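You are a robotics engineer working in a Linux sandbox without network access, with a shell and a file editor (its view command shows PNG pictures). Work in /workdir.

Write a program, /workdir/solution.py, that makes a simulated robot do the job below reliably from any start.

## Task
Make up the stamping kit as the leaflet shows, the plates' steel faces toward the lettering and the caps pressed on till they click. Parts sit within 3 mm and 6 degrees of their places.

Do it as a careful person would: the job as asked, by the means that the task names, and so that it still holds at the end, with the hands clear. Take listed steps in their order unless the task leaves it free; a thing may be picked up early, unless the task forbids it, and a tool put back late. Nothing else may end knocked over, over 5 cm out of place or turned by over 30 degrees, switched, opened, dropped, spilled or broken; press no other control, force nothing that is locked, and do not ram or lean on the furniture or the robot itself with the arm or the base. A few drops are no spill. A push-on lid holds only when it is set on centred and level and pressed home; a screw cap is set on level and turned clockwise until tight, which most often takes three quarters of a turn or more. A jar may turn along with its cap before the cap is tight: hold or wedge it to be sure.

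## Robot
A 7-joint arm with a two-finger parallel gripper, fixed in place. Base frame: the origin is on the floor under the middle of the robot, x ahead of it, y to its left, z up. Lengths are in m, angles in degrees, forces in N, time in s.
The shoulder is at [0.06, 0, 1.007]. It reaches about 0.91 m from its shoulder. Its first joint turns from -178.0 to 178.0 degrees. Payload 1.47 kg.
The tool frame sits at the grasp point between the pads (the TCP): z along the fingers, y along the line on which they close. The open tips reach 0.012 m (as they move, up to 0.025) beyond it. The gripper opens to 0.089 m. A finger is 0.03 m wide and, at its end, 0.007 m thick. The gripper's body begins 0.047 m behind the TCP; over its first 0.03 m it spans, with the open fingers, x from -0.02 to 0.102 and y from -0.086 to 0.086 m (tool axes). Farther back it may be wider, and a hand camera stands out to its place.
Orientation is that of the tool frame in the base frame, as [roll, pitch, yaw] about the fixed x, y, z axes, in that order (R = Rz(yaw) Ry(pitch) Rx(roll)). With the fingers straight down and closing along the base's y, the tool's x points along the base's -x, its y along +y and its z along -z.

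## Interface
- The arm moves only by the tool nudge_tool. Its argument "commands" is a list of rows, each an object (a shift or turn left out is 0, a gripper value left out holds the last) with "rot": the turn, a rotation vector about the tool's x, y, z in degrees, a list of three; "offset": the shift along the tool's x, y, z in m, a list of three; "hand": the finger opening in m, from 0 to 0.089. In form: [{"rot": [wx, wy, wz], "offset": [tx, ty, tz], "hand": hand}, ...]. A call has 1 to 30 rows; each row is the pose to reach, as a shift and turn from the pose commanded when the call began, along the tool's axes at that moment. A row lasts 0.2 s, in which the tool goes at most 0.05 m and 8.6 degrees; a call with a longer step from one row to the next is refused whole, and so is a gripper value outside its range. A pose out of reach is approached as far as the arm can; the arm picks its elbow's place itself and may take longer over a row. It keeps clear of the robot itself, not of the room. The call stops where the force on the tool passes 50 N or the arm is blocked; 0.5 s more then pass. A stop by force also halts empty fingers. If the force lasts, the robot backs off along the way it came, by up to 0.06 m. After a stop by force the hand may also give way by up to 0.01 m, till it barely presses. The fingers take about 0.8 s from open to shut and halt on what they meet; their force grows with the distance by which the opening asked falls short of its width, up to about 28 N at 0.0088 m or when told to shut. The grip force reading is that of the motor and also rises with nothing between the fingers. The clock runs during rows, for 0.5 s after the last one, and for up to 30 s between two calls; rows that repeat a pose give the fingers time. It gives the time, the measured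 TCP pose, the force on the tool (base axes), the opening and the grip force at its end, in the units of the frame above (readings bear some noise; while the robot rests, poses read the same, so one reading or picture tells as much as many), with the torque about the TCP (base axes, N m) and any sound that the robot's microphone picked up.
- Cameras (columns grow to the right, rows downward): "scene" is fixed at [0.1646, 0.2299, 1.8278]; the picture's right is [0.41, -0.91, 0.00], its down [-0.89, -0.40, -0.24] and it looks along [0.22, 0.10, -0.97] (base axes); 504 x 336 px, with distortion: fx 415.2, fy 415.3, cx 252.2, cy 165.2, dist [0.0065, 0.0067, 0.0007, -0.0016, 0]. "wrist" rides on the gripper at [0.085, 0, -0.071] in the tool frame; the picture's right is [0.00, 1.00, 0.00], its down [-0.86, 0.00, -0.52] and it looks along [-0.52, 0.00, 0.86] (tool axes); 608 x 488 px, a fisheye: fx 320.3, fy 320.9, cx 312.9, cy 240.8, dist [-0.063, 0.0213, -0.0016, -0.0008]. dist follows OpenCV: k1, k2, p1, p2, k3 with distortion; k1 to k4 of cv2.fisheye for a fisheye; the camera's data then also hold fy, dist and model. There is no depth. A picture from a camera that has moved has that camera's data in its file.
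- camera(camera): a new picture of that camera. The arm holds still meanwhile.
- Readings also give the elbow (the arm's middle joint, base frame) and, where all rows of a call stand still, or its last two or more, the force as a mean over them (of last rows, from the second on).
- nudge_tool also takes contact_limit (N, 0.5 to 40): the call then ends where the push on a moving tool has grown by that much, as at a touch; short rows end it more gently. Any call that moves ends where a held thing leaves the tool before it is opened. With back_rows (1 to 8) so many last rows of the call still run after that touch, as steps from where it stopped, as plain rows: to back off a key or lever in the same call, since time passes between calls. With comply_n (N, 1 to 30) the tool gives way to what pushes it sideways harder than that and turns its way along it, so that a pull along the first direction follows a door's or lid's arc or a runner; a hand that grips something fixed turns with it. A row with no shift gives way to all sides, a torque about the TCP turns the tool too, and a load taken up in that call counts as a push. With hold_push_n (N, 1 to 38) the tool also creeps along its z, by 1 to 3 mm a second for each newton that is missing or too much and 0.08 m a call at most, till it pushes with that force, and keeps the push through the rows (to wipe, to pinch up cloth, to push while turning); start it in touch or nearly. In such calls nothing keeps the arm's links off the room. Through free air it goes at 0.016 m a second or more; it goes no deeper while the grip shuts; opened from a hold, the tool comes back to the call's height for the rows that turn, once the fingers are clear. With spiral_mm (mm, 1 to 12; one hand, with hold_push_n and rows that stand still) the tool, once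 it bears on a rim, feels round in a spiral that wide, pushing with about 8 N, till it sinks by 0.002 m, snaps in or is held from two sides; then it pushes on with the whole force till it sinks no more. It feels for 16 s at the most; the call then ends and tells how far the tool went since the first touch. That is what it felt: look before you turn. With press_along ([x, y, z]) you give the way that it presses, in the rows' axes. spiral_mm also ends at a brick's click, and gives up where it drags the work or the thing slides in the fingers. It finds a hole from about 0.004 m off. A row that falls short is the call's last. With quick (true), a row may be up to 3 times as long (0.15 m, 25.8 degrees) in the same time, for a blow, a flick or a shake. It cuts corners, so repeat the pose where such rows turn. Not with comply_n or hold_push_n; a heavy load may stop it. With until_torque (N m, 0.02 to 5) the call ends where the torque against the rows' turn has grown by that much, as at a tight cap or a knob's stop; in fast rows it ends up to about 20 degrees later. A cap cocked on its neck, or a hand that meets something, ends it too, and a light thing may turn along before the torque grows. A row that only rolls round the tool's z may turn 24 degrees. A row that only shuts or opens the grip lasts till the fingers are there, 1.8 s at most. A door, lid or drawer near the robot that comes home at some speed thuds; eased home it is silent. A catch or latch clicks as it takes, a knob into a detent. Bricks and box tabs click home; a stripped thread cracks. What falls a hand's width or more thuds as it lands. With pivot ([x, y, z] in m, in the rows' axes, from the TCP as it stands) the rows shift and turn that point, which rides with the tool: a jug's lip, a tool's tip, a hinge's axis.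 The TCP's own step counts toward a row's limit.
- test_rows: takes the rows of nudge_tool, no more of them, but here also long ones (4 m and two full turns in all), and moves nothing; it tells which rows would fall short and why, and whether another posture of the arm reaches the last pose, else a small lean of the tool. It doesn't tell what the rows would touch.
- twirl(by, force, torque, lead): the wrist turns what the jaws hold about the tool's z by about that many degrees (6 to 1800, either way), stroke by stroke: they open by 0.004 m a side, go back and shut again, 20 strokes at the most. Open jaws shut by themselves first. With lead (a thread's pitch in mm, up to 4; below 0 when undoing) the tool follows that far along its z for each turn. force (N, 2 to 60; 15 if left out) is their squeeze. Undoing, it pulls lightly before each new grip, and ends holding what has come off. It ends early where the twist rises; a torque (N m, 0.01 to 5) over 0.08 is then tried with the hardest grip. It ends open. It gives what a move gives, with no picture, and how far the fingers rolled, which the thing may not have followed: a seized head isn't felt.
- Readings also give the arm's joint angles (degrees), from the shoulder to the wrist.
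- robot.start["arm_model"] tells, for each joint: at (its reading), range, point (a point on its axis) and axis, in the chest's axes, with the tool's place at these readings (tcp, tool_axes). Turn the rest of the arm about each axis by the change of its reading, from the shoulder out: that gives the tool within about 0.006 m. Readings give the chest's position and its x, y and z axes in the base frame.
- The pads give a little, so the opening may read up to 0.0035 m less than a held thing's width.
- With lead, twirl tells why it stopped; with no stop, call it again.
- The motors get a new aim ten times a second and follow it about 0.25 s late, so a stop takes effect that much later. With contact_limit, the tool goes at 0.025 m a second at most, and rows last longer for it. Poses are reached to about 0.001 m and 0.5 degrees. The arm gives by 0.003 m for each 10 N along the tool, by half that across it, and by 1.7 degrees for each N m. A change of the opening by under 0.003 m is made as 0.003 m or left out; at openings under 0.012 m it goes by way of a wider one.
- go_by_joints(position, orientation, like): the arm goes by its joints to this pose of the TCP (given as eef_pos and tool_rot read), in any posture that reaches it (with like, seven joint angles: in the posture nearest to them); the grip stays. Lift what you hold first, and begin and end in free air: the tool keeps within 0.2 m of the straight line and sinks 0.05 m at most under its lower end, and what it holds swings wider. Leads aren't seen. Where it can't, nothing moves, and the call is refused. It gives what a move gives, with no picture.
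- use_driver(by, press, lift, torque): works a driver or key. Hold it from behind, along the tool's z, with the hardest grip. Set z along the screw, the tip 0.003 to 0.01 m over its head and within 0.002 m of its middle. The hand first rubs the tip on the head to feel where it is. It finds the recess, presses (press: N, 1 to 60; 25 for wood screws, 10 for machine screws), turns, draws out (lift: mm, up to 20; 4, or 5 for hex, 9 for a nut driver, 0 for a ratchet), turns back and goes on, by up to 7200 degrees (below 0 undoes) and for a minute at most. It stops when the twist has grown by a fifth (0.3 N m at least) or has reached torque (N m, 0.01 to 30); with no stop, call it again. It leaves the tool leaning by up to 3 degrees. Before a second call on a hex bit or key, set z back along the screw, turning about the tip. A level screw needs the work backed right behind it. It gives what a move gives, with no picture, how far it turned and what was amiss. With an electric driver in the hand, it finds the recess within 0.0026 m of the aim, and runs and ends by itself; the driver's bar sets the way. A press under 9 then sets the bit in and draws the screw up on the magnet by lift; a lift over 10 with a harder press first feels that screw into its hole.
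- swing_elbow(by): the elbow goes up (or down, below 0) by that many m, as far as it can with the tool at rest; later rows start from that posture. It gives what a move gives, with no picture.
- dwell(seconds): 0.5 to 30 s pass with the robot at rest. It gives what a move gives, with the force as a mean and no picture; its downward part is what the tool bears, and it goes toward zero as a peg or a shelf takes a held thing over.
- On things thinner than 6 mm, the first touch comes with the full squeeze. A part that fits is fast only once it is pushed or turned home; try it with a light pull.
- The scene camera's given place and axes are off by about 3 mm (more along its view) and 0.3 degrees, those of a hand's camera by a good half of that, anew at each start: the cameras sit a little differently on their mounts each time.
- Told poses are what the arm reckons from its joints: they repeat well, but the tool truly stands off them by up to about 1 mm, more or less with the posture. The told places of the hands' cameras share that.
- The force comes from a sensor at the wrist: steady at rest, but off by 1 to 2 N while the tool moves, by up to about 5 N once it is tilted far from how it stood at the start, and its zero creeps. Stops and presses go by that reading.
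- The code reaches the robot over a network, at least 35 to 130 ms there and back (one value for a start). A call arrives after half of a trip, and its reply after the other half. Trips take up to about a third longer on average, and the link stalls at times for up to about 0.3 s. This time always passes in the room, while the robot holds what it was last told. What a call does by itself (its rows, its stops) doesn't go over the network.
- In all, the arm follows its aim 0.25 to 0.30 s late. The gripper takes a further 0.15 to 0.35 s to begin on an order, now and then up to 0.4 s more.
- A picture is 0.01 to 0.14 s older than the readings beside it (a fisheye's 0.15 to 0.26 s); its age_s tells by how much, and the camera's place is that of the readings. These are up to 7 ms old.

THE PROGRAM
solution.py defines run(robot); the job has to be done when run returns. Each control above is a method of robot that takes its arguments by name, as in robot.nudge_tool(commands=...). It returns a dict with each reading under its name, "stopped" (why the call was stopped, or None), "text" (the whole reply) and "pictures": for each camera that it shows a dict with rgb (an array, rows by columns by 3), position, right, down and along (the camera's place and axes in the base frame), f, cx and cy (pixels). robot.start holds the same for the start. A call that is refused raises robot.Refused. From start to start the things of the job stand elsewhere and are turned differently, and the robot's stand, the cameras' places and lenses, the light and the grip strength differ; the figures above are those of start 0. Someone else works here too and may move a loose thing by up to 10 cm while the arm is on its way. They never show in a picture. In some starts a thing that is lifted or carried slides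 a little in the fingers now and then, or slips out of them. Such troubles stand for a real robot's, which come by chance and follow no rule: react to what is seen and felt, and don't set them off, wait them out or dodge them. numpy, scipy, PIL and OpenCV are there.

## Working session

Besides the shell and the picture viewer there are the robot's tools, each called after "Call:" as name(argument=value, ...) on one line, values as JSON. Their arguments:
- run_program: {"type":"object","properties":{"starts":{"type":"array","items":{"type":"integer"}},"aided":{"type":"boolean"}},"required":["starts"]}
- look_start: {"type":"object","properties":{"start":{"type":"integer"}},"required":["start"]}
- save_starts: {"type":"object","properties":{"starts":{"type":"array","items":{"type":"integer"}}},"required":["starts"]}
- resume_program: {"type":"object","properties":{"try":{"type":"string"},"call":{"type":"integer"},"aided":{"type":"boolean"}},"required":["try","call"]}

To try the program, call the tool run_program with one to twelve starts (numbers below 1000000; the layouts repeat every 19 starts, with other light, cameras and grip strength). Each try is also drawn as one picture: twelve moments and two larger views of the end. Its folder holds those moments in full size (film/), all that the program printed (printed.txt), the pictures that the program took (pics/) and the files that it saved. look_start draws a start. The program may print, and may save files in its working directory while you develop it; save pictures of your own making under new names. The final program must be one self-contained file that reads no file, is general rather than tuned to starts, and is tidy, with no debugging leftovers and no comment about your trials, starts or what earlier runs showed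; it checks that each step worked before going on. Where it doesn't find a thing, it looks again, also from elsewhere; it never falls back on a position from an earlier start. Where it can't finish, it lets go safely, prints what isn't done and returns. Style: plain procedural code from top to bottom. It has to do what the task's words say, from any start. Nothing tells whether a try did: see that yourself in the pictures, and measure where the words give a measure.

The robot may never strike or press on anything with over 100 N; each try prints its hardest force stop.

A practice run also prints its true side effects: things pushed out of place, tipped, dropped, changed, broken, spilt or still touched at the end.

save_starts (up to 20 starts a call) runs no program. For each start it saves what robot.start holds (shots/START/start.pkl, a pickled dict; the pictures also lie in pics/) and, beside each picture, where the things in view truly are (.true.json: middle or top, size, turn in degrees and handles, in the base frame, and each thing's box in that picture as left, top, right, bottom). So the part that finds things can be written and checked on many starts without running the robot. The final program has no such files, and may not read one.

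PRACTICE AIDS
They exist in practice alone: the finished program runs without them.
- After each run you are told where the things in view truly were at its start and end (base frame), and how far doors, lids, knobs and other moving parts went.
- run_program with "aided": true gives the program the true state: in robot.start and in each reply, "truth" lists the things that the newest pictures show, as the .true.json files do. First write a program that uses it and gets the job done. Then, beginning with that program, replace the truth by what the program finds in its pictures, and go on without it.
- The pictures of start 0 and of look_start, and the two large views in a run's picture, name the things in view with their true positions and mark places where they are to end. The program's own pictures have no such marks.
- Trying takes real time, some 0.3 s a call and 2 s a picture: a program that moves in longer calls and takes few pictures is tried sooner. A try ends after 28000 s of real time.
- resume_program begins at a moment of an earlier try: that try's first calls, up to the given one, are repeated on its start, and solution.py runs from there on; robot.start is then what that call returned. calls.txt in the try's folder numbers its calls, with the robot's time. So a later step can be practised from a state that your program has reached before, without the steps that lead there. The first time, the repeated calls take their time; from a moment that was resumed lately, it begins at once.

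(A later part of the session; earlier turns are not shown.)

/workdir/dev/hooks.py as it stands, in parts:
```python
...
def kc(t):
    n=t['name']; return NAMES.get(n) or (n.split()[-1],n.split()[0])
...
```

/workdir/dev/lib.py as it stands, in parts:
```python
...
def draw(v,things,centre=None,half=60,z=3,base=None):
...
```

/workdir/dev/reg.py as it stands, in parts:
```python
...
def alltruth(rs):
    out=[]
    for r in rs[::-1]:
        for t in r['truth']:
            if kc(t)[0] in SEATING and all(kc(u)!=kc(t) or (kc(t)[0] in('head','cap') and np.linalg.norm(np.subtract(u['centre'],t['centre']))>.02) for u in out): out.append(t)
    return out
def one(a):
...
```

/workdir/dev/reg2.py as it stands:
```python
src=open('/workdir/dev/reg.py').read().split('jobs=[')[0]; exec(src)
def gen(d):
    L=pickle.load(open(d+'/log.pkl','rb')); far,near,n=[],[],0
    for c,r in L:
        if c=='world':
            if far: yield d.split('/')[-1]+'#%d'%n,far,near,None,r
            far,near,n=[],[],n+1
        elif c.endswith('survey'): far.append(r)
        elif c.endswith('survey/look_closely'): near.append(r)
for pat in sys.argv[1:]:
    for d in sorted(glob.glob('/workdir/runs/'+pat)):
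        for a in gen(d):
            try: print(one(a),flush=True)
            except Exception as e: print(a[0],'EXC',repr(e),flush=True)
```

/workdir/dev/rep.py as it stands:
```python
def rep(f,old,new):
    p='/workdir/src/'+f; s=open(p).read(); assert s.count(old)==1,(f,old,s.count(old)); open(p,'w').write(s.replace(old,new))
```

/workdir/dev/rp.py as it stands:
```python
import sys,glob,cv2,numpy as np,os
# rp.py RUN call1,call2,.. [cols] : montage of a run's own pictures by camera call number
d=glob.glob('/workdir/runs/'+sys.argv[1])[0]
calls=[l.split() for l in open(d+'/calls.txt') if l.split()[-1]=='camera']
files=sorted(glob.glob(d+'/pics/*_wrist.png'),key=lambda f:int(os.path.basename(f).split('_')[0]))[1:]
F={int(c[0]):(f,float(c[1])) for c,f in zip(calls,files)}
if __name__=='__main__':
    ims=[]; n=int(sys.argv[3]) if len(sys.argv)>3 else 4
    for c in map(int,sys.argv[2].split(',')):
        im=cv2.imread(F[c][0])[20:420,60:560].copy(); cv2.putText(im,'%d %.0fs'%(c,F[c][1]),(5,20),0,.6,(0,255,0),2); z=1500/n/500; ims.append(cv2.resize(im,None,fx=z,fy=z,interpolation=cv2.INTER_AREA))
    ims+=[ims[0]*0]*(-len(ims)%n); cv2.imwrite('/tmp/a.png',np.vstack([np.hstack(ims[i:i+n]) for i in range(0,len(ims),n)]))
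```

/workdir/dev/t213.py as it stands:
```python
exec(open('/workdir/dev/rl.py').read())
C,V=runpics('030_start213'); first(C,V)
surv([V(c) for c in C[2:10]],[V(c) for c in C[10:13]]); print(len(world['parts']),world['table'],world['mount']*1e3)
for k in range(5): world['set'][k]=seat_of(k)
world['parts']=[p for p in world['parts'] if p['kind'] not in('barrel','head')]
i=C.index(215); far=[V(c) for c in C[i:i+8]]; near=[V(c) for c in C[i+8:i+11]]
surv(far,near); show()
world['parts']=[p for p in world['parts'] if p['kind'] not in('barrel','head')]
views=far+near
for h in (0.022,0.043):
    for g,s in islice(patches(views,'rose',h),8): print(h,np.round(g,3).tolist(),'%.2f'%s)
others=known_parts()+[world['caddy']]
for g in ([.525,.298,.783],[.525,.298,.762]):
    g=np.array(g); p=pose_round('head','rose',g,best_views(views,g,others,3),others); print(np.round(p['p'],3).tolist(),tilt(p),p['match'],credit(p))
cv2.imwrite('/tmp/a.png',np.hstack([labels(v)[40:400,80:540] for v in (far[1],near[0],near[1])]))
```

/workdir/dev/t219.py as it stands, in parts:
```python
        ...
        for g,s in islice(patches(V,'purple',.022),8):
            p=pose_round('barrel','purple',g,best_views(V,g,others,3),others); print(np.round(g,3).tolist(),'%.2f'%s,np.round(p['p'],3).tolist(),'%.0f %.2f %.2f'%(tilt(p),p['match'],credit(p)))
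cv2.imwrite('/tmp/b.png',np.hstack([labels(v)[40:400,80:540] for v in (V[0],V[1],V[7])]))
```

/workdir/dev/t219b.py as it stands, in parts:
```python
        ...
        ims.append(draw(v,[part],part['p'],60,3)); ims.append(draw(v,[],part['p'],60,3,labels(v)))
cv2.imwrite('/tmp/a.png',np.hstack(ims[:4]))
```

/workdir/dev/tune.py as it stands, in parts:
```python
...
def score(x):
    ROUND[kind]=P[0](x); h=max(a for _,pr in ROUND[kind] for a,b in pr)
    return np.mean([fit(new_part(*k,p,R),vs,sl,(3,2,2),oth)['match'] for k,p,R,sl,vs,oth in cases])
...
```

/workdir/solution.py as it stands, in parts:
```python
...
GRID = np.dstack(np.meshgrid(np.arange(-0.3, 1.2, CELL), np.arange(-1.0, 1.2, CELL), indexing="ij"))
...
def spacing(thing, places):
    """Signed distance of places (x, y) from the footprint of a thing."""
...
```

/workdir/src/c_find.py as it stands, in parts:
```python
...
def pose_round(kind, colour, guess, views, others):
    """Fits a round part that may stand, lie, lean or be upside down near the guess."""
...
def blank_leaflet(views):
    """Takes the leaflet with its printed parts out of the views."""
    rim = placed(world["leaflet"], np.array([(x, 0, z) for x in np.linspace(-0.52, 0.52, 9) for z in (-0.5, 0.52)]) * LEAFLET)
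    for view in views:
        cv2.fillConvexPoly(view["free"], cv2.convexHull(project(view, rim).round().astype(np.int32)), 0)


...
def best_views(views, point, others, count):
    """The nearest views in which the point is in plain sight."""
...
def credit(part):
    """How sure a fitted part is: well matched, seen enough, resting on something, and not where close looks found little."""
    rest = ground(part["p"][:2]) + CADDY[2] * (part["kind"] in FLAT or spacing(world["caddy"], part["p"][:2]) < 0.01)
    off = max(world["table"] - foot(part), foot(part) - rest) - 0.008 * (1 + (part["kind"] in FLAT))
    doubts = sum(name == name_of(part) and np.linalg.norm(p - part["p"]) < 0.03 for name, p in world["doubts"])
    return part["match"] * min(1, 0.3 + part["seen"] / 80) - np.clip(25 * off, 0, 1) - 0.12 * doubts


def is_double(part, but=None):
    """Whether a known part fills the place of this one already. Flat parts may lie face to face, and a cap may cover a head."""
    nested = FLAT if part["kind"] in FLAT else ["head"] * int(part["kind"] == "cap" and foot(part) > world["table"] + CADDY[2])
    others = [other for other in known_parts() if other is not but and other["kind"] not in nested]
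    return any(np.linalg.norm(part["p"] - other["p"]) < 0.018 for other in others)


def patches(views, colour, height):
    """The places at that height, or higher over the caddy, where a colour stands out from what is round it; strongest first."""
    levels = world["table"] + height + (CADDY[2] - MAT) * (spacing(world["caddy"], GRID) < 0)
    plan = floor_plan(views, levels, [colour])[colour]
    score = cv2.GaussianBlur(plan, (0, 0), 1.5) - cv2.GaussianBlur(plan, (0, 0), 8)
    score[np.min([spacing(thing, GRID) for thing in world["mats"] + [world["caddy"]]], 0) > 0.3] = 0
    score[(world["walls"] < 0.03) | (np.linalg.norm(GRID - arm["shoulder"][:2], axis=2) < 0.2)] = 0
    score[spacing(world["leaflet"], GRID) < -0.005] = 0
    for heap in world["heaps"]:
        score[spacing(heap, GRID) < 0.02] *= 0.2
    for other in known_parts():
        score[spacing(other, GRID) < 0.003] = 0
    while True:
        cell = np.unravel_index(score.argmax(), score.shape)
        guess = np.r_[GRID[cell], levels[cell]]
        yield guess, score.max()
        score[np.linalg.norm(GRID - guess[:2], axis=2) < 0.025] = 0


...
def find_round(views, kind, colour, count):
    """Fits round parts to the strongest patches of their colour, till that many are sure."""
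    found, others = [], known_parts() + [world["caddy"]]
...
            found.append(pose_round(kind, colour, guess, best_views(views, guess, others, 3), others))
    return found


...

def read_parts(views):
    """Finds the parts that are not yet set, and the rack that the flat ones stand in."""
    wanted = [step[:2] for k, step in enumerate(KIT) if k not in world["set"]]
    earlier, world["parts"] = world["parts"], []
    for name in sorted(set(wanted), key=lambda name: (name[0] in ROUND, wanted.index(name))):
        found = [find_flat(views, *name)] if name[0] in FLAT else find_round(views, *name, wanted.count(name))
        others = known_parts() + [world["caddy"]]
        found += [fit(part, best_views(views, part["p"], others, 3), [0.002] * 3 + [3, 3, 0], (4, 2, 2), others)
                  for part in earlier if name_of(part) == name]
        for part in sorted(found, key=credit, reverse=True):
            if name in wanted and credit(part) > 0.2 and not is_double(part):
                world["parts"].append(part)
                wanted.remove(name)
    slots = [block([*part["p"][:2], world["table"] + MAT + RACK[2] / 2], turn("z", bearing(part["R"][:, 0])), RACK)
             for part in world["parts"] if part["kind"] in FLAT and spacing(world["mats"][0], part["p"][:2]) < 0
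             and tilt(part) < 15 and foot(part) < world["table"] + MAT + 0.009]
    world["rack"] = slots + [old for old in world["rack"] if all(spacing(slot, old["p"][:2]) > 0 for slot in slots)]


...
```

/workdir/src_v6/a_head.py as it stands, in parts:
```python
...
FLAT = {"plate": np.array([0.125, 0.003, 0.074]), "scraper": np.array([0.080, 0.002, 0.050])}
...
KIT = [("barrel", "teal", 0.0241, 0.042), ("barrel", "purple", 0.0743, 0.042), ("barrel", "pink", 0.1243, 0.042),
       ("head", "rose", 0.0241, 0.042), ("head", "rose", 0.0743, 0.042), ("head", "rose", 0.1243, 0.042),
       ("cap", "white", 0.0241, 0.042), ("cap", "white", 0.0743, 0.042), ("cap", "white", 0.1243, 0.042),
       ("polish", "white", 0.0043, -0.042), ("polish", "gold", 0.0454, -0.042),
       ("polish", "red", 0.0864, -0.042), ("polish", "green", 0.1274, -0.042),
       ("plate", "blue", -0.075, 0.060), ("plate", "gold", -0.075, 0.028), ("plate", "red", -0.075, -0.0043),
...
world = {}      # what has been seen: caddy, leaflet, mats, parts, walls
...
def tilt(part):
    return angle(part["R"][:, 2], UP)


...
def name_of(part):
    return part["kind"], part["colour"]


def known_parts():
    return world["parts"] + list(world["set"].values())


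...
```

```bash
cd /workdir; kill -- -$(cat /tmp/bash_jobs.1000/d96c9a0e7239/pid) 2>/dev/null; cat > dev/tq.py <<'E'
exec(open('/workdir/dev/reg2.py').read().split('for pat in')[0])
ims=[]
for arg in sys.argv[1:]:
    run,n,kind,col=arg.split(':')
    for a in gen(glob.glob('/workdir/runs/'+run)[0]):
        if a[0].endswith('#'+n):
            print(one(a)[-90:]); far,near=a[1:3]; V=[mk(r) for r in far+near[:3]]; blank_leaflet(V)
            got=[p for p in world['parts'] if name_of(p)==(kind,col)]; world['parts']=[p for p in world['parts'] if name_of(p)!=(kind,col)]
            print('got',[(np.round(p['p'],3).tolist(),round(tilt(p))) for p in got],'true',[(t['centre'],t['tilt']) for t in alltruth(far+near) if kc(t)==(kind,col)])
            others=known_parts()+[world['caddy']]
            for g,s in islice(patches(V,col,.022),7):
                p=pose_round(kind,col,g,best_views(V,g,others,3),others); print('  ',np.round(g,3).tolist(),'%.2f'%s,np.round(p['p'],3).tolist(),'%.0f %.2f %.2f'%(tilt(p),p['match'],credit(p)))
            p=min(got,key=credit); ims.append(np.hstack([draw(v,[p],p['p'],45,3) for v in best_views(V,p['p'],others,3)]))
cv2.imwrite('/tmp/a.png',np.vstack(ims))
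E
python3 dev/tq.py 032_start220:1:polish:white 032_start219:7:cap:white 029_start200:0:polish:white 2>&1 | cut -c1-220
```

```text
89 [0.48 0.14 m0.6] [0.48 -0.43 m0.6] h1 mean1.8 mincred 0.46 ['white polish 455mm c0.78']
got [([0.849, 0.053, 0.756], 80)] true [([0.394, 0.057, 0.777], 0)]
   [0.492, -0.536, 0.761] 0.60 [0.491, -0.521, 0.77] 111 0.41 0.41
   [0.848, 0.076, 0.761] 0.58 [0.849, 0.053, 0.756] 80 0.89 0.78
   [0.4, 0.056, 0.761] 0.51 [0.394, 0.058, 0.776] 0 0.92 0.92
   [0.492, -0.452, 0.761] 0.47 [0.492, -0.432, 0.772] 96 0.36 0.25
   [0.82, 0.08, 0.761] 0.43 [0.84, 0.056, 0.764] 80 0.85 0.74
   [0.096, 0.22, 0.761] 0.38 [0.091, 0.234, 0.763] 47 0.24 0.24
   [0.512, -0.356, 0.761] 0.35 [0.499, -0.339, 0.753] 180 0.46 0.29
lf0.86 [0.31 0.51 m0.6] [0.72 0.11 m0.7] h1 mean1.3 mincred 0.44 ['white cap 544mm c0.51']
got [([0.756, 0.063, 0.763], 0), ([0.672, 0.148, 0.762], 0), ([0.568, 0.682, 0.758], 73)] true [([0.672, 0.148, 0.762], 0)]
   [0.68, 0.148, 0.762] 0.72 [0.672, 0.148, 0.762] 0 0.85 0.85
   [0.756, 0.06, 0.762] 0.69 [0.756, 0.063, 0.763] 0 1.05 1.05
   [0.568, 0.688, 0.762] 0.60 [0.568, 0.682, 0.758] 73 0.81 0.51
   [0.548, 0.672, 0.762] 0.49 [0.556, 0.674, 0.769] 73 0.80 0.48
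   [0.78, 0.052, 0.762] 0.48 [0.756, 0.063, 0.763] 0 1.05 1.05
   [0.656, 0.14, 0.762] 0.47 [0.672, 0.148, 0.762] 0 0.85 0.85
   [0.488, 0.612, 0.762] 0.46 [0.526, 0.629, 0.748] 86 0.52 0.29
0.83 [0.31 0.51 m0.5] [0.71 0.11 m0.7] h1 mean1.5 mincred 0.39 ['white polish 25mm c0.62']
got [([0.267, 0.432, 0.752], 180)] true [([0.267, 0.433, 0.777], 0)]
   [0.268, 0.428, 0.762] 0.62 [0.267, 0.432, 0.752] 180 0.85 0.62
   [0.776, 0.052, 0.762] 0.60 [0.764, 0.057, 0.767] 136 0.73 0.73
   [0.736, 0.1, 0.762] 0.48 [0.716, 0.099, 0.771] 145 0.51 0.51
   [0.572, 0.696, 0.762] 0.48 [0.586, 0.678, 0.761] 79 0.89 0.52
   [0.488, 0.612, 0.762] 0.45 [0.516, 0.625, 0.775] 77 0.35 0.05
   [0.508, 0.632, 0.762] 0.43 [0.542, 0.632, 0.756] 74 0.49 0.40
   [0.552, 0.68, 0.762] 0.37 [0.574, 0.67, 0.774] 79 0.88 0.34
```

View /tmp/a.png

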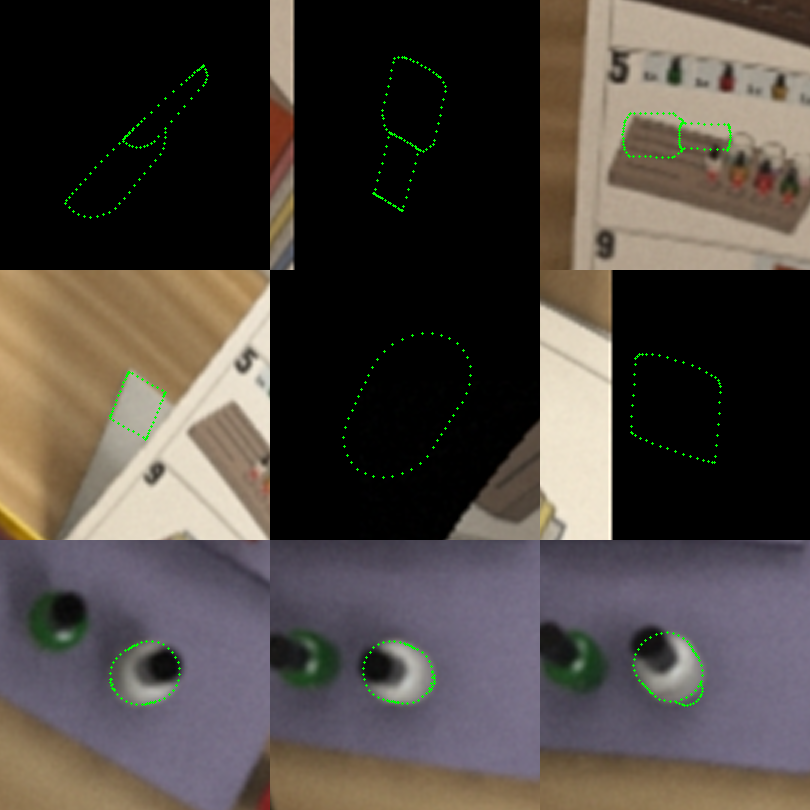

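```bash
cd /workdir; cat > /tmp/e.py <<'E'
exec(open('/workdir/dev/rep.py').read())
rep('c_find.py','''    score[spacing(world["leaflet"], GRID) < -0.005] = 0
''','''    score[spacing(world["leaflet"], GRID) < -0.005] = 0
    score[spacing(world["leaflet"], GRID - 0.2 * world["leaflet"]["R"][:2, 2]) < 0.01] = 0      # its stand is behind it
''')
E
python3 /tmp/e.py; python3 dev/tq.py 032_start220:1:polish:white 032_start219:7:cap:white 032_start219:2:barrel:purple 2>&1 | cut -c1-200 | grep -v "^   "; python3 dev/t213.py | grep "rose head"; dev/build.sh final; awk 'length>130' solution.py; cp solution.py final_v2.py
```

```text
220#1 ok1 n17 cad0.84 lf0.89 [0.48 0.14 m0.6] [0.48 -0.43 m0.6] h1 mean1.7 mincred 0.46 []
got [([0.394, 0.058, 0.776], 0)] true [([0.394, 0.057, 0.777], 0)]
2 0.11 m0.7] h1 mean1.4 mincred 0.40 ['white cap 496mm c0.40', 'white polish 334mm c0.42']
got [([0.756, 0.063, 0.763], 0), ([0.672, 0.148, 0.762], 0), ([0.269, 0.437, 0.762], 180)] true [([0.672, 0.148, 0.762], 0)]
t219#2 ok1 n17 cad0.85 lf0.85 [0.31 0.51 m0.6] [0.71 0.11 m0.7] h1 mean1.6 mincred 0.40 []
got [([0.547, 0.156, 0.759], 0)] true [([0.547, 0.157, 0.76], 0)]
rose head [0.515, 0.29, 0.783] tilt 85 m 0.77 cr 0.77
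1668 solution.py
```

```bash
cd /workdir; cat > /tmp/e.py <<'E'
exec(open('/workdir/dev/rep.py').read())
rep('c_find.py','''def read_parts(views):
    """Finds the parts that are not yet set, and the rack that the flat ones stand in."""
    wanted = [step[:2] for k, step in enumerate(KIT) if k not in world["set"]]
''','''def adopt(found, wanted, least):
    """Counts those of the fitted parts as known that are still wanted and have the least credit needed."""
    for part in sorted(found, key=credit, reverse=True):
        if name_of(part) in wanted and credit(part) > least and not is_double(part):
            world["parts"].append(part)
            wanted.remove(name_of(part))


def read_parts(views):
    """Finds the parts that are not yet set, the sure ones first, and the rack that the flat ones stand in."""
    wanted, tried = [step[:2] for k, step in enumerate(KIT) if k not in world["set"]], []
''')
rep('c_find.py','''        for part in sorted(found, key=credit, reverse=True):
            if name in wanted and credit(part) > 0.2 and not is_double(part):
                world["parts"].append(part)
                wanted.remove(name)
''','''        adopt(found, wanted, 0.2 if name[0] in FLAT else 0.55)
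        tried += found
    adopt(tried, wanted, 0.2)
''')
E
python3 /tmp/e.py; sed -i 's/.022),7)/.022),12)/' dev/tq.py; python3 dev/tq.py 032_start219:7:cap:white  2>&1 | cut -c1-200
```

```text
t219#7 ok1 n16 cad0.83 lf0.86 [0.31 0.51 m0.6] [0.72 0.11 m0.7] h1 mean1.3 mincred 0.44 []
got [([0.756, 0.063, 0.763], 0), ([0.672, 0.148, 0.762], 0)] true [([0.672, 0.148, 0.762], 0)]
   [0.68, 0.148, 0.762] 0.72 [0.672, 0.148, 0.762] 0 0.85 0.85
   [0.756, 0.06, 0.762] 0.69 [0.756, 0.063, 0.763] 0 1.05 1.05
   [0.78, 0.052, 0.762] 0.48 [0.756, 0.063, 0.763] 0 1.05 1.05
   [0.656, 0.14, 0.762] 0.47 [0.672, 0.148, 0.762] 0 0.85 0.85
   [0.488, 0.612, 0.762] 0.46 [0.526, 0.629, 0.748] 86 0.52 0.29
   [0.64, 0.224, 0.762] 0.46 [0.641, 0.214, 0.755] 180 0.62 0.62
   [0.512, 0.636, 0.762] 0.44 [0.555, 0.652, 0.724] 24 0.36 -0.42
   [0.632, 0.2, 0.762] 0.34 [0.641, 0.214, 0.755] 180 0.62 0.62
   [0.66, 0.208, 0.762] 0.28 [0.641, 0.214, 0.755] 180 0.62 0.62
   [0.468, 0.596, 0.762] 0.26 [0.491, 0.602, 0.785] 89 0.68 -0.13
   [0.732, 0.068, 0.762] 0.16 [0.756, 0.063, 0.763] 0 1.05 1.05
   [0.26, 0.416, 0.762] 0.15 [0.265, 0.441, 0.762] 0 0.54 0.54
```

```bash
cd /workdir; cat > /tmp/e.py <<'E'
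exec(open('/workdir/dev/rep.py').read())
rep('c_find.py','''    """Fits round parts to the strongest patches of their colour, till that many are sure."""
    found, others = [], known_parts() + [world["caddy"]]
    for guess, strength in islice(patches(views, colour, 0.022), count + 6 + len(world["doubts"])):
        if strength > 0.03 and sum(credit(part) > 0.6 for part in found) < count:
            found.append(pose_round(kind, colour, guess, best_views(views, guess, others, 3), others))
    return found
''','''    """Fits round parts to the strongest patches of their colour, till that many different ones are sure."""
    found, sure, others = [], [], known_parts() + [world["caddy"]]
    for guess, strength in islice(patches(views, colour, 0.022), 2 * count + 5 + len(world["doubts"])):
        if strength > 0.03 and len(sure) < count:
            part = pose_round(kind, colour, guess, best_views(views, guess, others, 3), others)
            found.append(part)
            if credit(part) > 0.6 and not is_double(part) and all(np.linalg.norm(part["p"] - p) > 0.018 for p in sure):
                sure.append(part["p"])
    return found
''')
E
python3 /tmp/e.py; python3 dev/tq.py 032_start219:7:cap:white  2>&1 | cut -c1-200 | head -2; dev/build.sh final; awk 'length>130' solution.py; cp solution.py final_v2.py
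(setsid nohup python3 dev/reg2.py '032_start21[689]' '032_start220' '026_*' '029_*' '028_*' '025_*' '021_*' > /tmp/r1.txt 2>&1 &)
```

```text
t219#7 ok1 n17 cad0.83 lf0.86 [0.31 0.51 m0.6] [0.72 0.11 m0.7] h1 mean1.3 mincred 0.44 []
got [([0.756, 0.063, 0.763], 0), ([0.672, 0.148, 0.762], 0), ([0.641, 0.214, 0.755], 180)] true [([0.672, 0.148, 0.762], 0)]
1678 solution.py
```

Call:
run_program(starts=[222,223,224,225,226,227])

```text
start 222: the program ran to its end; ended at 1428 s after 823 calls; force stops 0; side effects: none; picture: runs/033_start222/film.png
truly, at the start (base frame, m): stamping caddy middle [0.44, -0.195, 0.755], turned -90.0 degrees; teal stamper barrel middle [0.494, -0.484, 0.768], turned -93.0 degrees; silicone head middle [0.301, -0.491, 0.753], turned -88.0 degrees; purple stamper barrel middle [0.445, -0.389, 0.768], turned -38.0 degrees; silicone head middle [0.37, -0.476, 0.761], turned -93.0 degrees; pink stamper barrel middle [0.509, -0.397, 0.768], turned 123.0 degrees; silicone head middle [0.367, -0.536, 0.761], turned -93.0 degrees; white mini polish middle [0.347, -0.064, 0.753], turned 1.0 degrees; gold mini polish middle [0.444, 0.23, 0.754], turned -176.0 degrees; red mini polish middle [0.406, -0.031, 0.769], turned -170.0 degrees; green mini polish middle [0.345, 0.113, 0.777], turned -90.0 degrees; blue backed plate middle [0.462, 0.09, 0.785], turned -90.0 degrees; yellow backed plate middle [0.53, 0.09, 0.785], turned -90.0 degrees; red backed plate middle [0.496, 0.09, 0.785], turned -90.0 degrees; plain scraper middle [0.428, 0.09, 0.773], turned -90.0 degrees; stamper cap middle [0.35, -0.415, 0.762], turned -24.0 degrees
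truly, at the end (base frame, m): stamping caddy middle [0.44, -0.195, 0.755], turned -90.0 degrees; teal stamper barrel middle [0.482, -0.219, 0.774], turned -108.0 degrees; purple stamper barrel middle [0.482, -0.269, 0.774], turned -62.0 degrees; pink stamper barrel middle [0.482, -0.318, 0.774], turned 99.0 degrees; white mini polish middle [0.398, -0.2, 0.783], turned 178.0 degrees; gold mini polish middle [0.398, -0.24, 0.783], turned 175.0 degrees; red mini polish middle [0.399, -0.282, 0.783], turned -77.0 degrees; green mini polish middle [0.398, -0.322, 0.783], turned 161.0 degrees; blue backed plate middle [0.5, -0.121, 0.791], turned -90.0 degrees; yellow backed plate middle [0.468, -0.12, 0.791], turned -90.0 degrees; red backed plate middle [0.436, -0.12, 0.791], turned -90.0 degrees; plain scraper middle [0.394, -0.104, 0.779], turned -90.0 degrees; stamper cap middle [0.482, -0.269, 0.8], turned -57.0 degrees; stamper cap middle [0.482, -0.219, 0.8], turned -106.0 degrees; stamper cap middle [0.482, -0.318, 0.8], turned -127.0 degrees; stamping kit leaflet middle [0.711, -0.185, 0.873], turned -83.0 degrees
The kit is made up.

start 223: the program ran to its end; ended at 1049 s after 642 calls; force stops 0; side effects: none; picture: runs/033_start223/film.png
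truly, at the start (base frame, m): stamping caddy middle [0.39, 0.355, 0.755], turned -45.0 degrees; teal stamper barrel middle [0.657, 0.181, 0.768], turned -46.0 degrees; silicone head middle [0.484, 0.188, 0.753], turned 47.0 degrees; purple stamper barrel middle [0.698, 0.138, 0.768], turned -46.0 degrees; silicone head middle [0.567, 0.095, 0.761], turned -46.0 degrees; pink stamper barrel middle [0.618, 0.248, 0.768], turned 15.0 degrees; silicone head middle [0.621, 0.061, 0.761], turned 52.0 degrees; white mini polish middle [0.172, 0.48, 0.777], turned 42.0 degrees; gold mini polish middle [0.106, 0.573, 0.777], turned 9.0 degrees; red mini polish middle [0.233, 0.467, 0.777], turned 82.0 degrees; green mini polish middle [0.129, 0.501, 0.777], turned -45.0 degrees; blue backed plate middle [0.228, 0.567, 0.785], turned -45.0 degrees; yellow backed plate middle [0.276, 0.615, 0.785], turned -45.0 degrees; red backed plate middle [0.252, 0.591, 0.785], turned -45.0 degrees; plain scraper middle [0.204, 0.543, 0.773], turned -45.0 degrees; stamper cap middle [0.57, 0.181, 0.762], turned -46.0 degrees
truly, at the end (base frame, m): stamping caddy middle [0.39, 0.355, 0.755], turned -45.0 degrees; teal stamper barrel middle [0.436, 0.368, 0.774], turned 56.0 degrees; purple stamper barrel middle [0.471, 0.333, 0.774], turned -114.0 degrees; pink stamper barrel middle [0.507, 0.298, 0.774], turned -30.0 degrees; white mini polish middle [0.363, 0.323, 0.783], turned -62.0 degrees; gold mini polish middle [0.392, 0.294, 0.783], turned -119.0 degrees; red mini polish middle [0.422, 0.265, 0.783], turned -26.0 degrees; green mini polish middle [0.45, 0.236, 0.783], turned -178.0 degrees; blue backed plate middle [0.378, 0.451, 0.791], turned -45.0 degrees; yellow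 backed plate middle [0.356, 0.428, 0.791], turned -44.0 degrees; red backed plate middle [0.333, 0.404, 0.791], turned -45.0 degrees; plain scraper middle [0.293, 0.385, 0.779], turned -45.0 degrees; stamper cap middle [0.507, 0.298, 0.8], turned -113.0 degrees; stamper cap middle [0.471, 0.333, 0.8], turned -60.0 degrees; stamper cap middle [0.436, 0.368, 0.8], turned -61.0 degrees; parts board middle [0.205, 0.545, 0.751], turned -45.0 degrees
The kit is made up.

start 224: the program ran to its end; ended at 1330 s after 766 calls; force stops 0; side effects: none; picture: runs/033_start224/film.png
truly, at the start (base frame, m): stamping caddy middle [0.455, 0.332, 0.755], turned 32.0 degrees; teal stamper barrel middle [0.534, 0.125, 0.764], turned -140.0 degrees; silicone head middle [0.593, 0.14, 0.761], turned -45.0 degrees; purple stamper barrel middle [0.741, 0.185, 0.768], turned -124.0 degrees; silicone head middle [0.628, 0.088, 0.761], turned -54.0 degrees; pink stamper barrel middle [0.68, 0.228, 0.768], turned -45.0 degrees; silicone head middle [0.665, 0.029, 0.761], turned -169.0 degrees; white mini polish middle [0.302, 0.374, 0.753], turned -127.0 degrees; gold mini polish middle [0.192, 0.566, 0.777], turned -113.0 degrees; red mini polish middle [0.328, 0.481, 0.777], turned 28.0 degrees; green mini polish middle [0.194, 0.499, 0.777], turned -44.0 degrees; blue backed plate middle [0.291, 0.568, 0.785], turned -44.0 degrees; yellow backed plate middle [0.338, 0.617, 0.785], turned -44.0 degrees; red backed plate middle [0.315, 0.592, 0.785], turned -44.0 degrees; plain scraper middle [0.268, 0.543, 0.773], turned -44.0 degrees; stamper cap middle [0.636, 0.184, 0.762], turned -45.0 degrees
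truly, at the end (base frame, m): stamping caddy middle [0.455, 0.332, 0.755], turned 32.0 degrees; teal stamper barrel middle [0.453, 0.38, 0.774], turned -110.0 degrees; purple stamper barrel middle [0.495, 0.407, 0.774], turned -106.0 degrees; pink stamper barrel middle [0.536, 0.433, 0.774], turned -56.0 degrees; white mini polish middle [0.482, 0.298, 0.783], turned 49.0 degrees; gold mini polish middle [0.515, 0.321, 0.783], turned -144.0 degrees; red mini polish middle [0.55, 0.343, 0.783], turned -13.0 degrees; green mini polish middle [0.584, 0.364, 0.783], turned -84.0 degrees; blue backed plate middle [0.36, 0.342, 0.791], turned 32.0 degrees; yellow backed plate middle [0.376, 0.315, 0.791], turned 32.0 degrees; red backed plate middle [0.394, 0.288, 0.791], turned 32.0 degrees; plain scraper middle [0.403, 0.244, 0.779], turned 32.0 degrees; stamper cap middle [0.536, 0.433, 0.8], turned -26.0 degrees; stamper cap middle [0.453, 0.38, 0.8], turned 23.0 degrees; stamper cap middle [0.495, 0.407, 0.8], turned -26.0 degrees
The kit is made up.

start 225: the program ran to its end; ended at 1230 s after 721 calls; force stops 0; side effects: none; picture: runs/033_start225/film.png
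truly, at the start (base frame, m): stamping caddy middle [0.524, 0.271, 0.755], turned 57.0 degrees; teal stamper barrel middle [0.793, 0.115, 0.768], turned -45.0 degrees; silicone head middle [0.636, 0.082, 0.761], turned 7.0 degrees; purple stamper barrel middle [0.836, 0.072, 0.768], turned -45.0 degrees; silicone head middle [0.674, 0.019, 0.761], turned 32.0 degrees; pink stamper barrel middle [0.751, 0.157, 0.768], turned -45.0 degrees; silicone head middle [0.748, -0.016, 0.761], turned -45.0 degrees; white mini polish middle [0.428, 0.384, 0.769], turned 58.0 degrees; gold mini polish middle [0.23, 0.458, 0.777], turned -42.0 degrees; red mini polish middle [0.333, 0.366, 0.777], turned -42.0 degrees; green mini polish middle [0.264, 0.427, 0.777], turned -42.0 degrees; blue backed plate middle [0.36, 0.499, 0.785], turned -42.0 degrees; yellow backed plate middle [0.405, 0.55, 0.785], turned -42.0 degrees; red backed plate middle [0.382, 0.524, 0.785], turned -42.0 degrees; plain scraper middle [0.337, 0.474, 0.773], turned -42.0 degrees; stamper cap middle [0.707, 0.113, 0.762], turned -45.0 degrees
truly, at the end (base frame, m): stamping caddy middle [0.524, 0.271, 0.755], turned 57.0 degrees; teal stamper barrel middle [0.502, 0.313, 0.774], turned -30.0 degrees; purple stamper barrel middle [0.529, 0.356, 0.774], turned 20.0 degrees; pink stamper barrel middle [0.556, 0.398, 0.774], turned -13.0 degrees; white mini polish middle [0.561, 0.251, 0.783], turned 33.0 degrees; gold mini polish middle [0.584, 0.287, 0.783], turned -118.0 degrees; red mini polish middle [0.606, 0.321, 0.783], turned -38.0 degrees; green mini polish middle [0.628, 0.355, 0.783], turned -28.0 degrees; blue backed plate middle [0.433, 0.24, 0.791], turned 58.0 degrees; yellow backed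 plate middle [0.46, 0.223, 0.791], turned 57.0 degrees; red backed plate middle [0.487, 0.206, 0.791], turned 57.0 degrees; plain scraper middle [0.515, 0.171, 0.779], turned 57.0 degrees; stamper cap middle [0.529, 0.356, 0.8], turned 0.0 degrees; stamper cap middle [0.502, 0.313, 0.8], turned 40.0 degrees; stamper cap middle [0.556, 0.398, 0.8], turned 99.0 degrees; parts board middle [0.338, 0.474, 0.751], turned -42.0 degrees
The kit is made up.

start 226: the program ran to its end; ended at 1442 s after 841 calls; force stops 0; side effects: none; picture: runs/033_start226/film.png
truly, at the start (base frame, m): stamping caddy middle [0.539, 0.399, 0.755], turned -48.0 degrees; teal stamper barrel middle [0.758, 0.221, 0.768], turned -45.0 degrees; silicone head middle [0.605, 0.197, 0.761], turned 26.0 degrees; purple stamper barrel middle [0.8, 0.178, 0.768], turned -45.0 degrees; silicone head middle [0.67, 0.107, 0.761], turned 31.0 degrees; pink stamper barrel middle [0.716, 0.263, 0.768], turned -45.0 degrees; silicone head middle [0.713, 0.091, 0.761], turned -45.0 degrees; white mini polish middle [0.366, 0.514, 0.777], turned -32.0 degrees; gold mini polish middle [0.169, 0.639, 0.753], turned -134.0 degrees; red mini polish middle [0.381, 0.42, 0.753], turned 40.0 degrees; green mini polish middle [0.235, 0.536, 0.777], turned -45.0 degrees; blue backed plate middle [0.334, 0.602, 0.785], turned -45.0 degrees; yellow backed plate middle [0.382, 0.651, 0.785], turned -45.0 degrees; red backed plate middle [0.358, 0.626, 0.785], turned -45.0 degrees; plain scraper middle [0.31, 0.578, 0.773], turned -45.0 degrees; stamper cap middle [0.672, 0.219, 0.762], turned -45.0 degrees
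truly, at the end (base frame, m): stamping caddy middle [0.54, 0.399, 0.755], turned -48.0 degrees; teal stamper barrel middle [0.588, 0.409, 0.774], turned 45.0 degrees; purple stamper barrel middle [0.62, 0.373, 0.774], turned -102.0 degrees; pink stamper barrel middle [0.653, 0.335, 0.774], turned -115.0 degrees; white mini polish middle [0.512, 0.368, 0.783], turned -63.0 degrees; gold mini polish middle [0.54, 0.337, 0.783], turned 88.0 degrees; red mini polish middle [0.567, 0.308, 0.783], turned 0.0 degrees; green mini polish middle [0.594, 0.277, 0.783], turned -165.0 degrees; blue backed plate middle [0.535, 0.494, 0.791], turned -48.0 degrees; yellow backed plate middle [0.511, 0.473, 0.791], turned -48.0 degrees; red backed plate middle [0.486, 0.451, 0.791], turned -48.0 degrees; plain scraper middle [0.445, 0.434, 0.779], turned -48.0 degrees; stamper cap middle [0.588, 0.409, 0.8], turned 104.0 degrees; stamper cap middle [0.62, 0.373, 0.8], turned -107.0 degrees; stamper cap middle [0.653, 0.335, 0.8], turned -106.0 degrees
The kit is made up.

start 227: the program ran to its end; ended at 1481 s after 821 calls; force stops 0; side effects: none; picture: runs/033_start227/film.png
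truly, at the start (base frame, m): stamping caddy middle [0.555, 0.35, 0.755], turned -45.0 degrees; teal stamper barrel middle [0.793, 0.185, 0.768], turned -45.0 degrees; silicone head middle [0.661, 0.22, 0.756], turned 155.0 degrees; purple stamper barrel middle [0.882, 0.122, 0.765], turned -108.0 degrees; silicone head middle [0.706, 0.098, 0.761], turned -45.0 degrees; pink stamper barrel middle [0.654, 0.115, 0.768], turned -35.0 degrees; silicone head middle [0.748, 0.055, 0.761], turned -45.0 degrees; white mini polish middle [0.479, 0.517, 0.771], turned -125.0 degrees; gold mini polish middle [0.21, 0.529, 0.777], turned 64.0 degrees; red mini polish middle [0.337, 0.499, 0.777], turned -171.0 degrees; green mini polish middle [0.267, 0.502, 0.777], turned -46.0 degrees; blue backed plate middle [0.367, 0.567, 0.785], turned -46.0 degrees; yellow backed plate middle [0.416, 0.614, 0.785], turned -46.0 degrees; red backed plate middle [0.391, 0.591, 0.785], turned -46.0 degrees; plain scraper middle [0.343, 0.543, 0.773], turned -46.0 degrees; stamper cap middle [0.684, 0.048, 0.759], turned -123.0 degrees
truly, at the end (base frame, m): stamping caddy middle [0.555, 0.35, 0.755], turned -45.0 degrees; teal stamper barrel middle [0.602, 0.363, 0.774], turned -23.0 degrees; purple stamper barrel middle [0.637, 0.328, 0.774], turned -7.0 degrees; pink stamper barrel middle [0.672, 0.292, 0.774], turned -63.0 degrees; white mini polish middle [0.529, 0.317, 0.783], turned -159.0 degrees; gold mini polish middle [0.557, 0.288, 0.783], turned -85.0 degrees; red mini polish middle [0.586, 0.259, 0.783], turned 101.0 degrees; green mini polish middle [0.615, 0.231, 0.783], turned -153.0 degrees; blue backed plate middle [0.545, 0.446, 0.791], turned -45.0 degrees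; yellow backed plate middle [0.522, 0.423, 0.791], turned -45.0 degrees; red backed plate middle [0.499, 0.4, 0.791], turned -45.0 degrees; plain scraper middle [0.459, 0.38, 0.779], turned -45.0 degrees; stamper cap middle [0.672, 0.292, 0.8], turned 149.0 degrees; stamper cap middle [0.602, 0.363, 0.8], turned 19.0 degrees; stamper cap middle [0.637, 0.328, 0.8], turned -93.0 degrees
The kit is made up.
```

```bash
cd /workdir; cat > dev/chk.py <<'E'
# stdin lines: start cx cy yaw | xy (mm) of teal purple pink white gold red green blue yellow red scraper ('-' '-' if hidden)
import sys,numpy as np
P=[(24.1,42),(74.3,42),(124.3,42),(4.3,-42),(45.4,-42),(86.4,-42),(127.4,-42),(-75,60),(-75,28),(-75,-4.3),(-90,-46.6)]
for l in sys.stdin:
    v=[float('nan') if x=='-' else float(x) for x in l.split()]; best=[]
    for d in np.linspace(-.5,.5,11):   # the yaw is told in whole degrees
        a=np.radians(v[3]+d); R=np.array([[np.cos(a),-np.sin(a)],[np.sin(a),np.cos(a)]])
        e=np.linalg.norm((np.reshape(v[4:],(-1,2))-v[1:3])@R-P,axis=1); best.append((np.nansum(e**2),np.nanmax(e),np.nanargmax(e)))
    print(int(v[0]),'worst %.1f mm (part %d)'%min(best)[1:])
E
python3 dev/chk.py <<'E'
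222 440 -195 -90 482 -219 482 -269 482 -318 398 -200 398 -240 399 -282 398 -322 500 -121 468 -120 436 -120 394 -104
223 390 355 -45 436 368 471 333 507 298 363 323 392 294 422 265 450 236 378 451 356 428 333 404 293 385
224 455 332 32 453 380 495 407 536 433 482 298 515 321 550 343 584 364 360 342 376 315 394 288 403 244
225 524 271 57 502 313 529 356 556 398 561 251 584 287 606 321 628 355 433 240 460 223 487 206 515 171
226 540 399 -48 588 409 620 373 653 335 512 368 540 337 567 308 594 277 535 494 511 473 486 451 445 434
227 555 350 -45 602 363 637 328 672 292 529 317 557 288 586 259 615 231 545 446 522 423 499 400 459 380
E
wc -l /tmp/r1.txt; sed -E 's/ \[[^]]*m[0-9.]+\]//g' /tmp/r1.txt | grep "^start" | grep -v "n17.*\[\]$" | grep -v "n17.*\['orange scraper 1.mm c0...'\]" | cut -c1-150
python3 - <<'E'
import cv2,glob,numpy as np
ims=[]
for d in sorted(glob.glob('/workdir/runs/033_*')):
    calls=[l.split() for l in open(d+'/calls.txt') if l.split()[-1]=='camera']
    f=sorted(glob.glob(d+'/pics/*_wrist.png'),key=lambda f:int(f.split('/')[-1].split('_')[0]))[-3]
    ims.append(cv2.imread(f)[60:380,70:550])
cv2.imwrite('/tmp/a.png',np.vstack([np.hstack(ims[:3]),np.hstack(ims[3:])]))
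E
```

```text
222 worst 1.3 mm (part 2)
223 worst 1.4 mm (part 1)
224 worst 1.8 mm (part 2)
225 worst 1.1 mm (part 3)
226 worst 1.6 mm (part 2)
227 worst 0.9 mm (part 10)
1 /tmp/r1.txt
```

View /tmp/a.png

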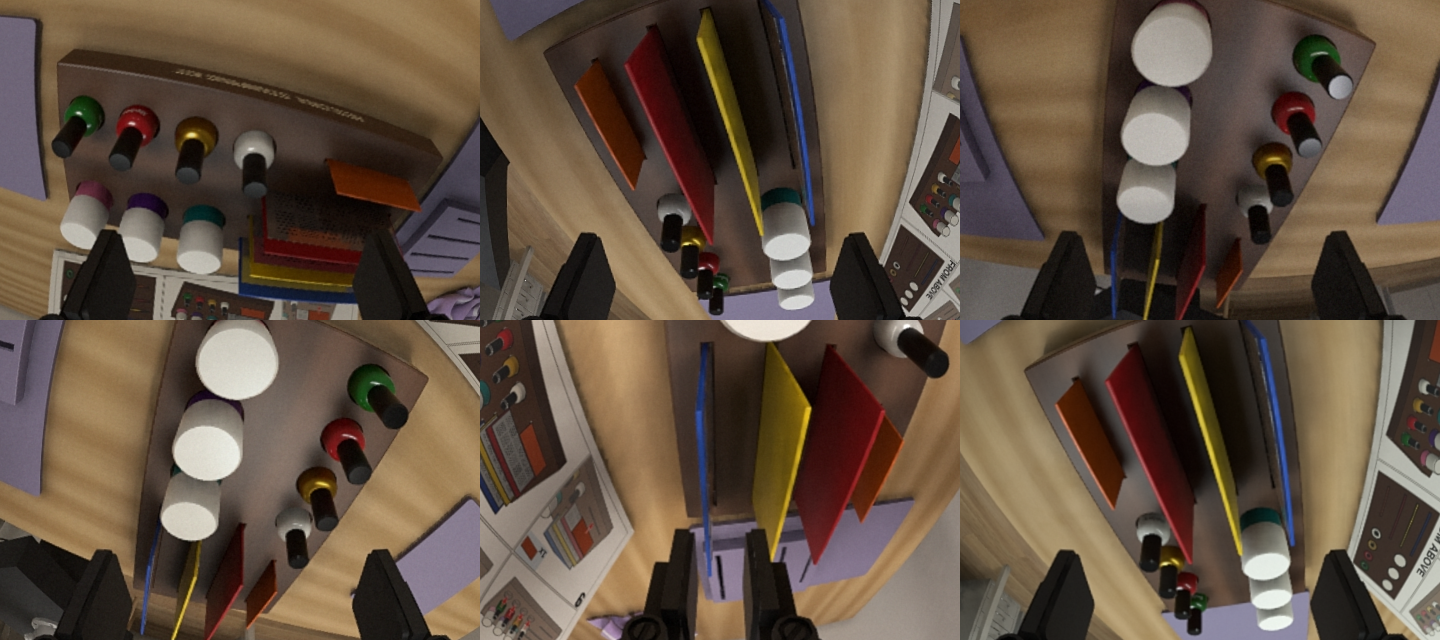

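```bash
cd /workdir; cat /tmp/r1.txt; awk '$2>1290 && $4=="camera"{printf "%s@%d ", $1,$2}' runs/033_start226/calls.txt; echo; for d in runs/033_* runs/030_*; do echo -n "$d: "; awk '$4=="camera"{printf "%d ", $1}' $d/calls.txt | tr ' ' '\n' | tail -6 | tr '\n' ' '; echo; done; python3 dev/rp.py 033_start226 $(awk '$4=="camera"{print $1}' runs/033_start226/calls.txt | tail -12 | paste -sd,)
```

```text
bash: line 262: setsid: command not found
763@1296 766@1303 769@1309 772@1313 776@1322 779@1328 788@1345 791@1352 794@1359 803@1376 806@1383 809@1391 815@1405 825@1417 838@1437 
runs/033_start222: 803 808 812 816 819 822 
runs/033_start223: 607 616 628 633 637 641 
runs/033_start224: 731 740 753 758 761 765 
runs/033_start225: 683 696 708 713 717 720 
runs/033_start226: 803 806 809 815 825 838 
runs/033_start227: 787 796 808 813 817 820 
runs/030_start210: 750 754 764 775 779 782 
runs/030_start211: 825 829 832 835 838 842 
runs/030_start212: 660 668 680 685 689 692 
runs/030_start213: 997 1008 1011 1015 1026 1029 
runs/030_start214: 748 761 775 780 784 788 
runs/030_start215: 684 689 693 696 699 702 
```

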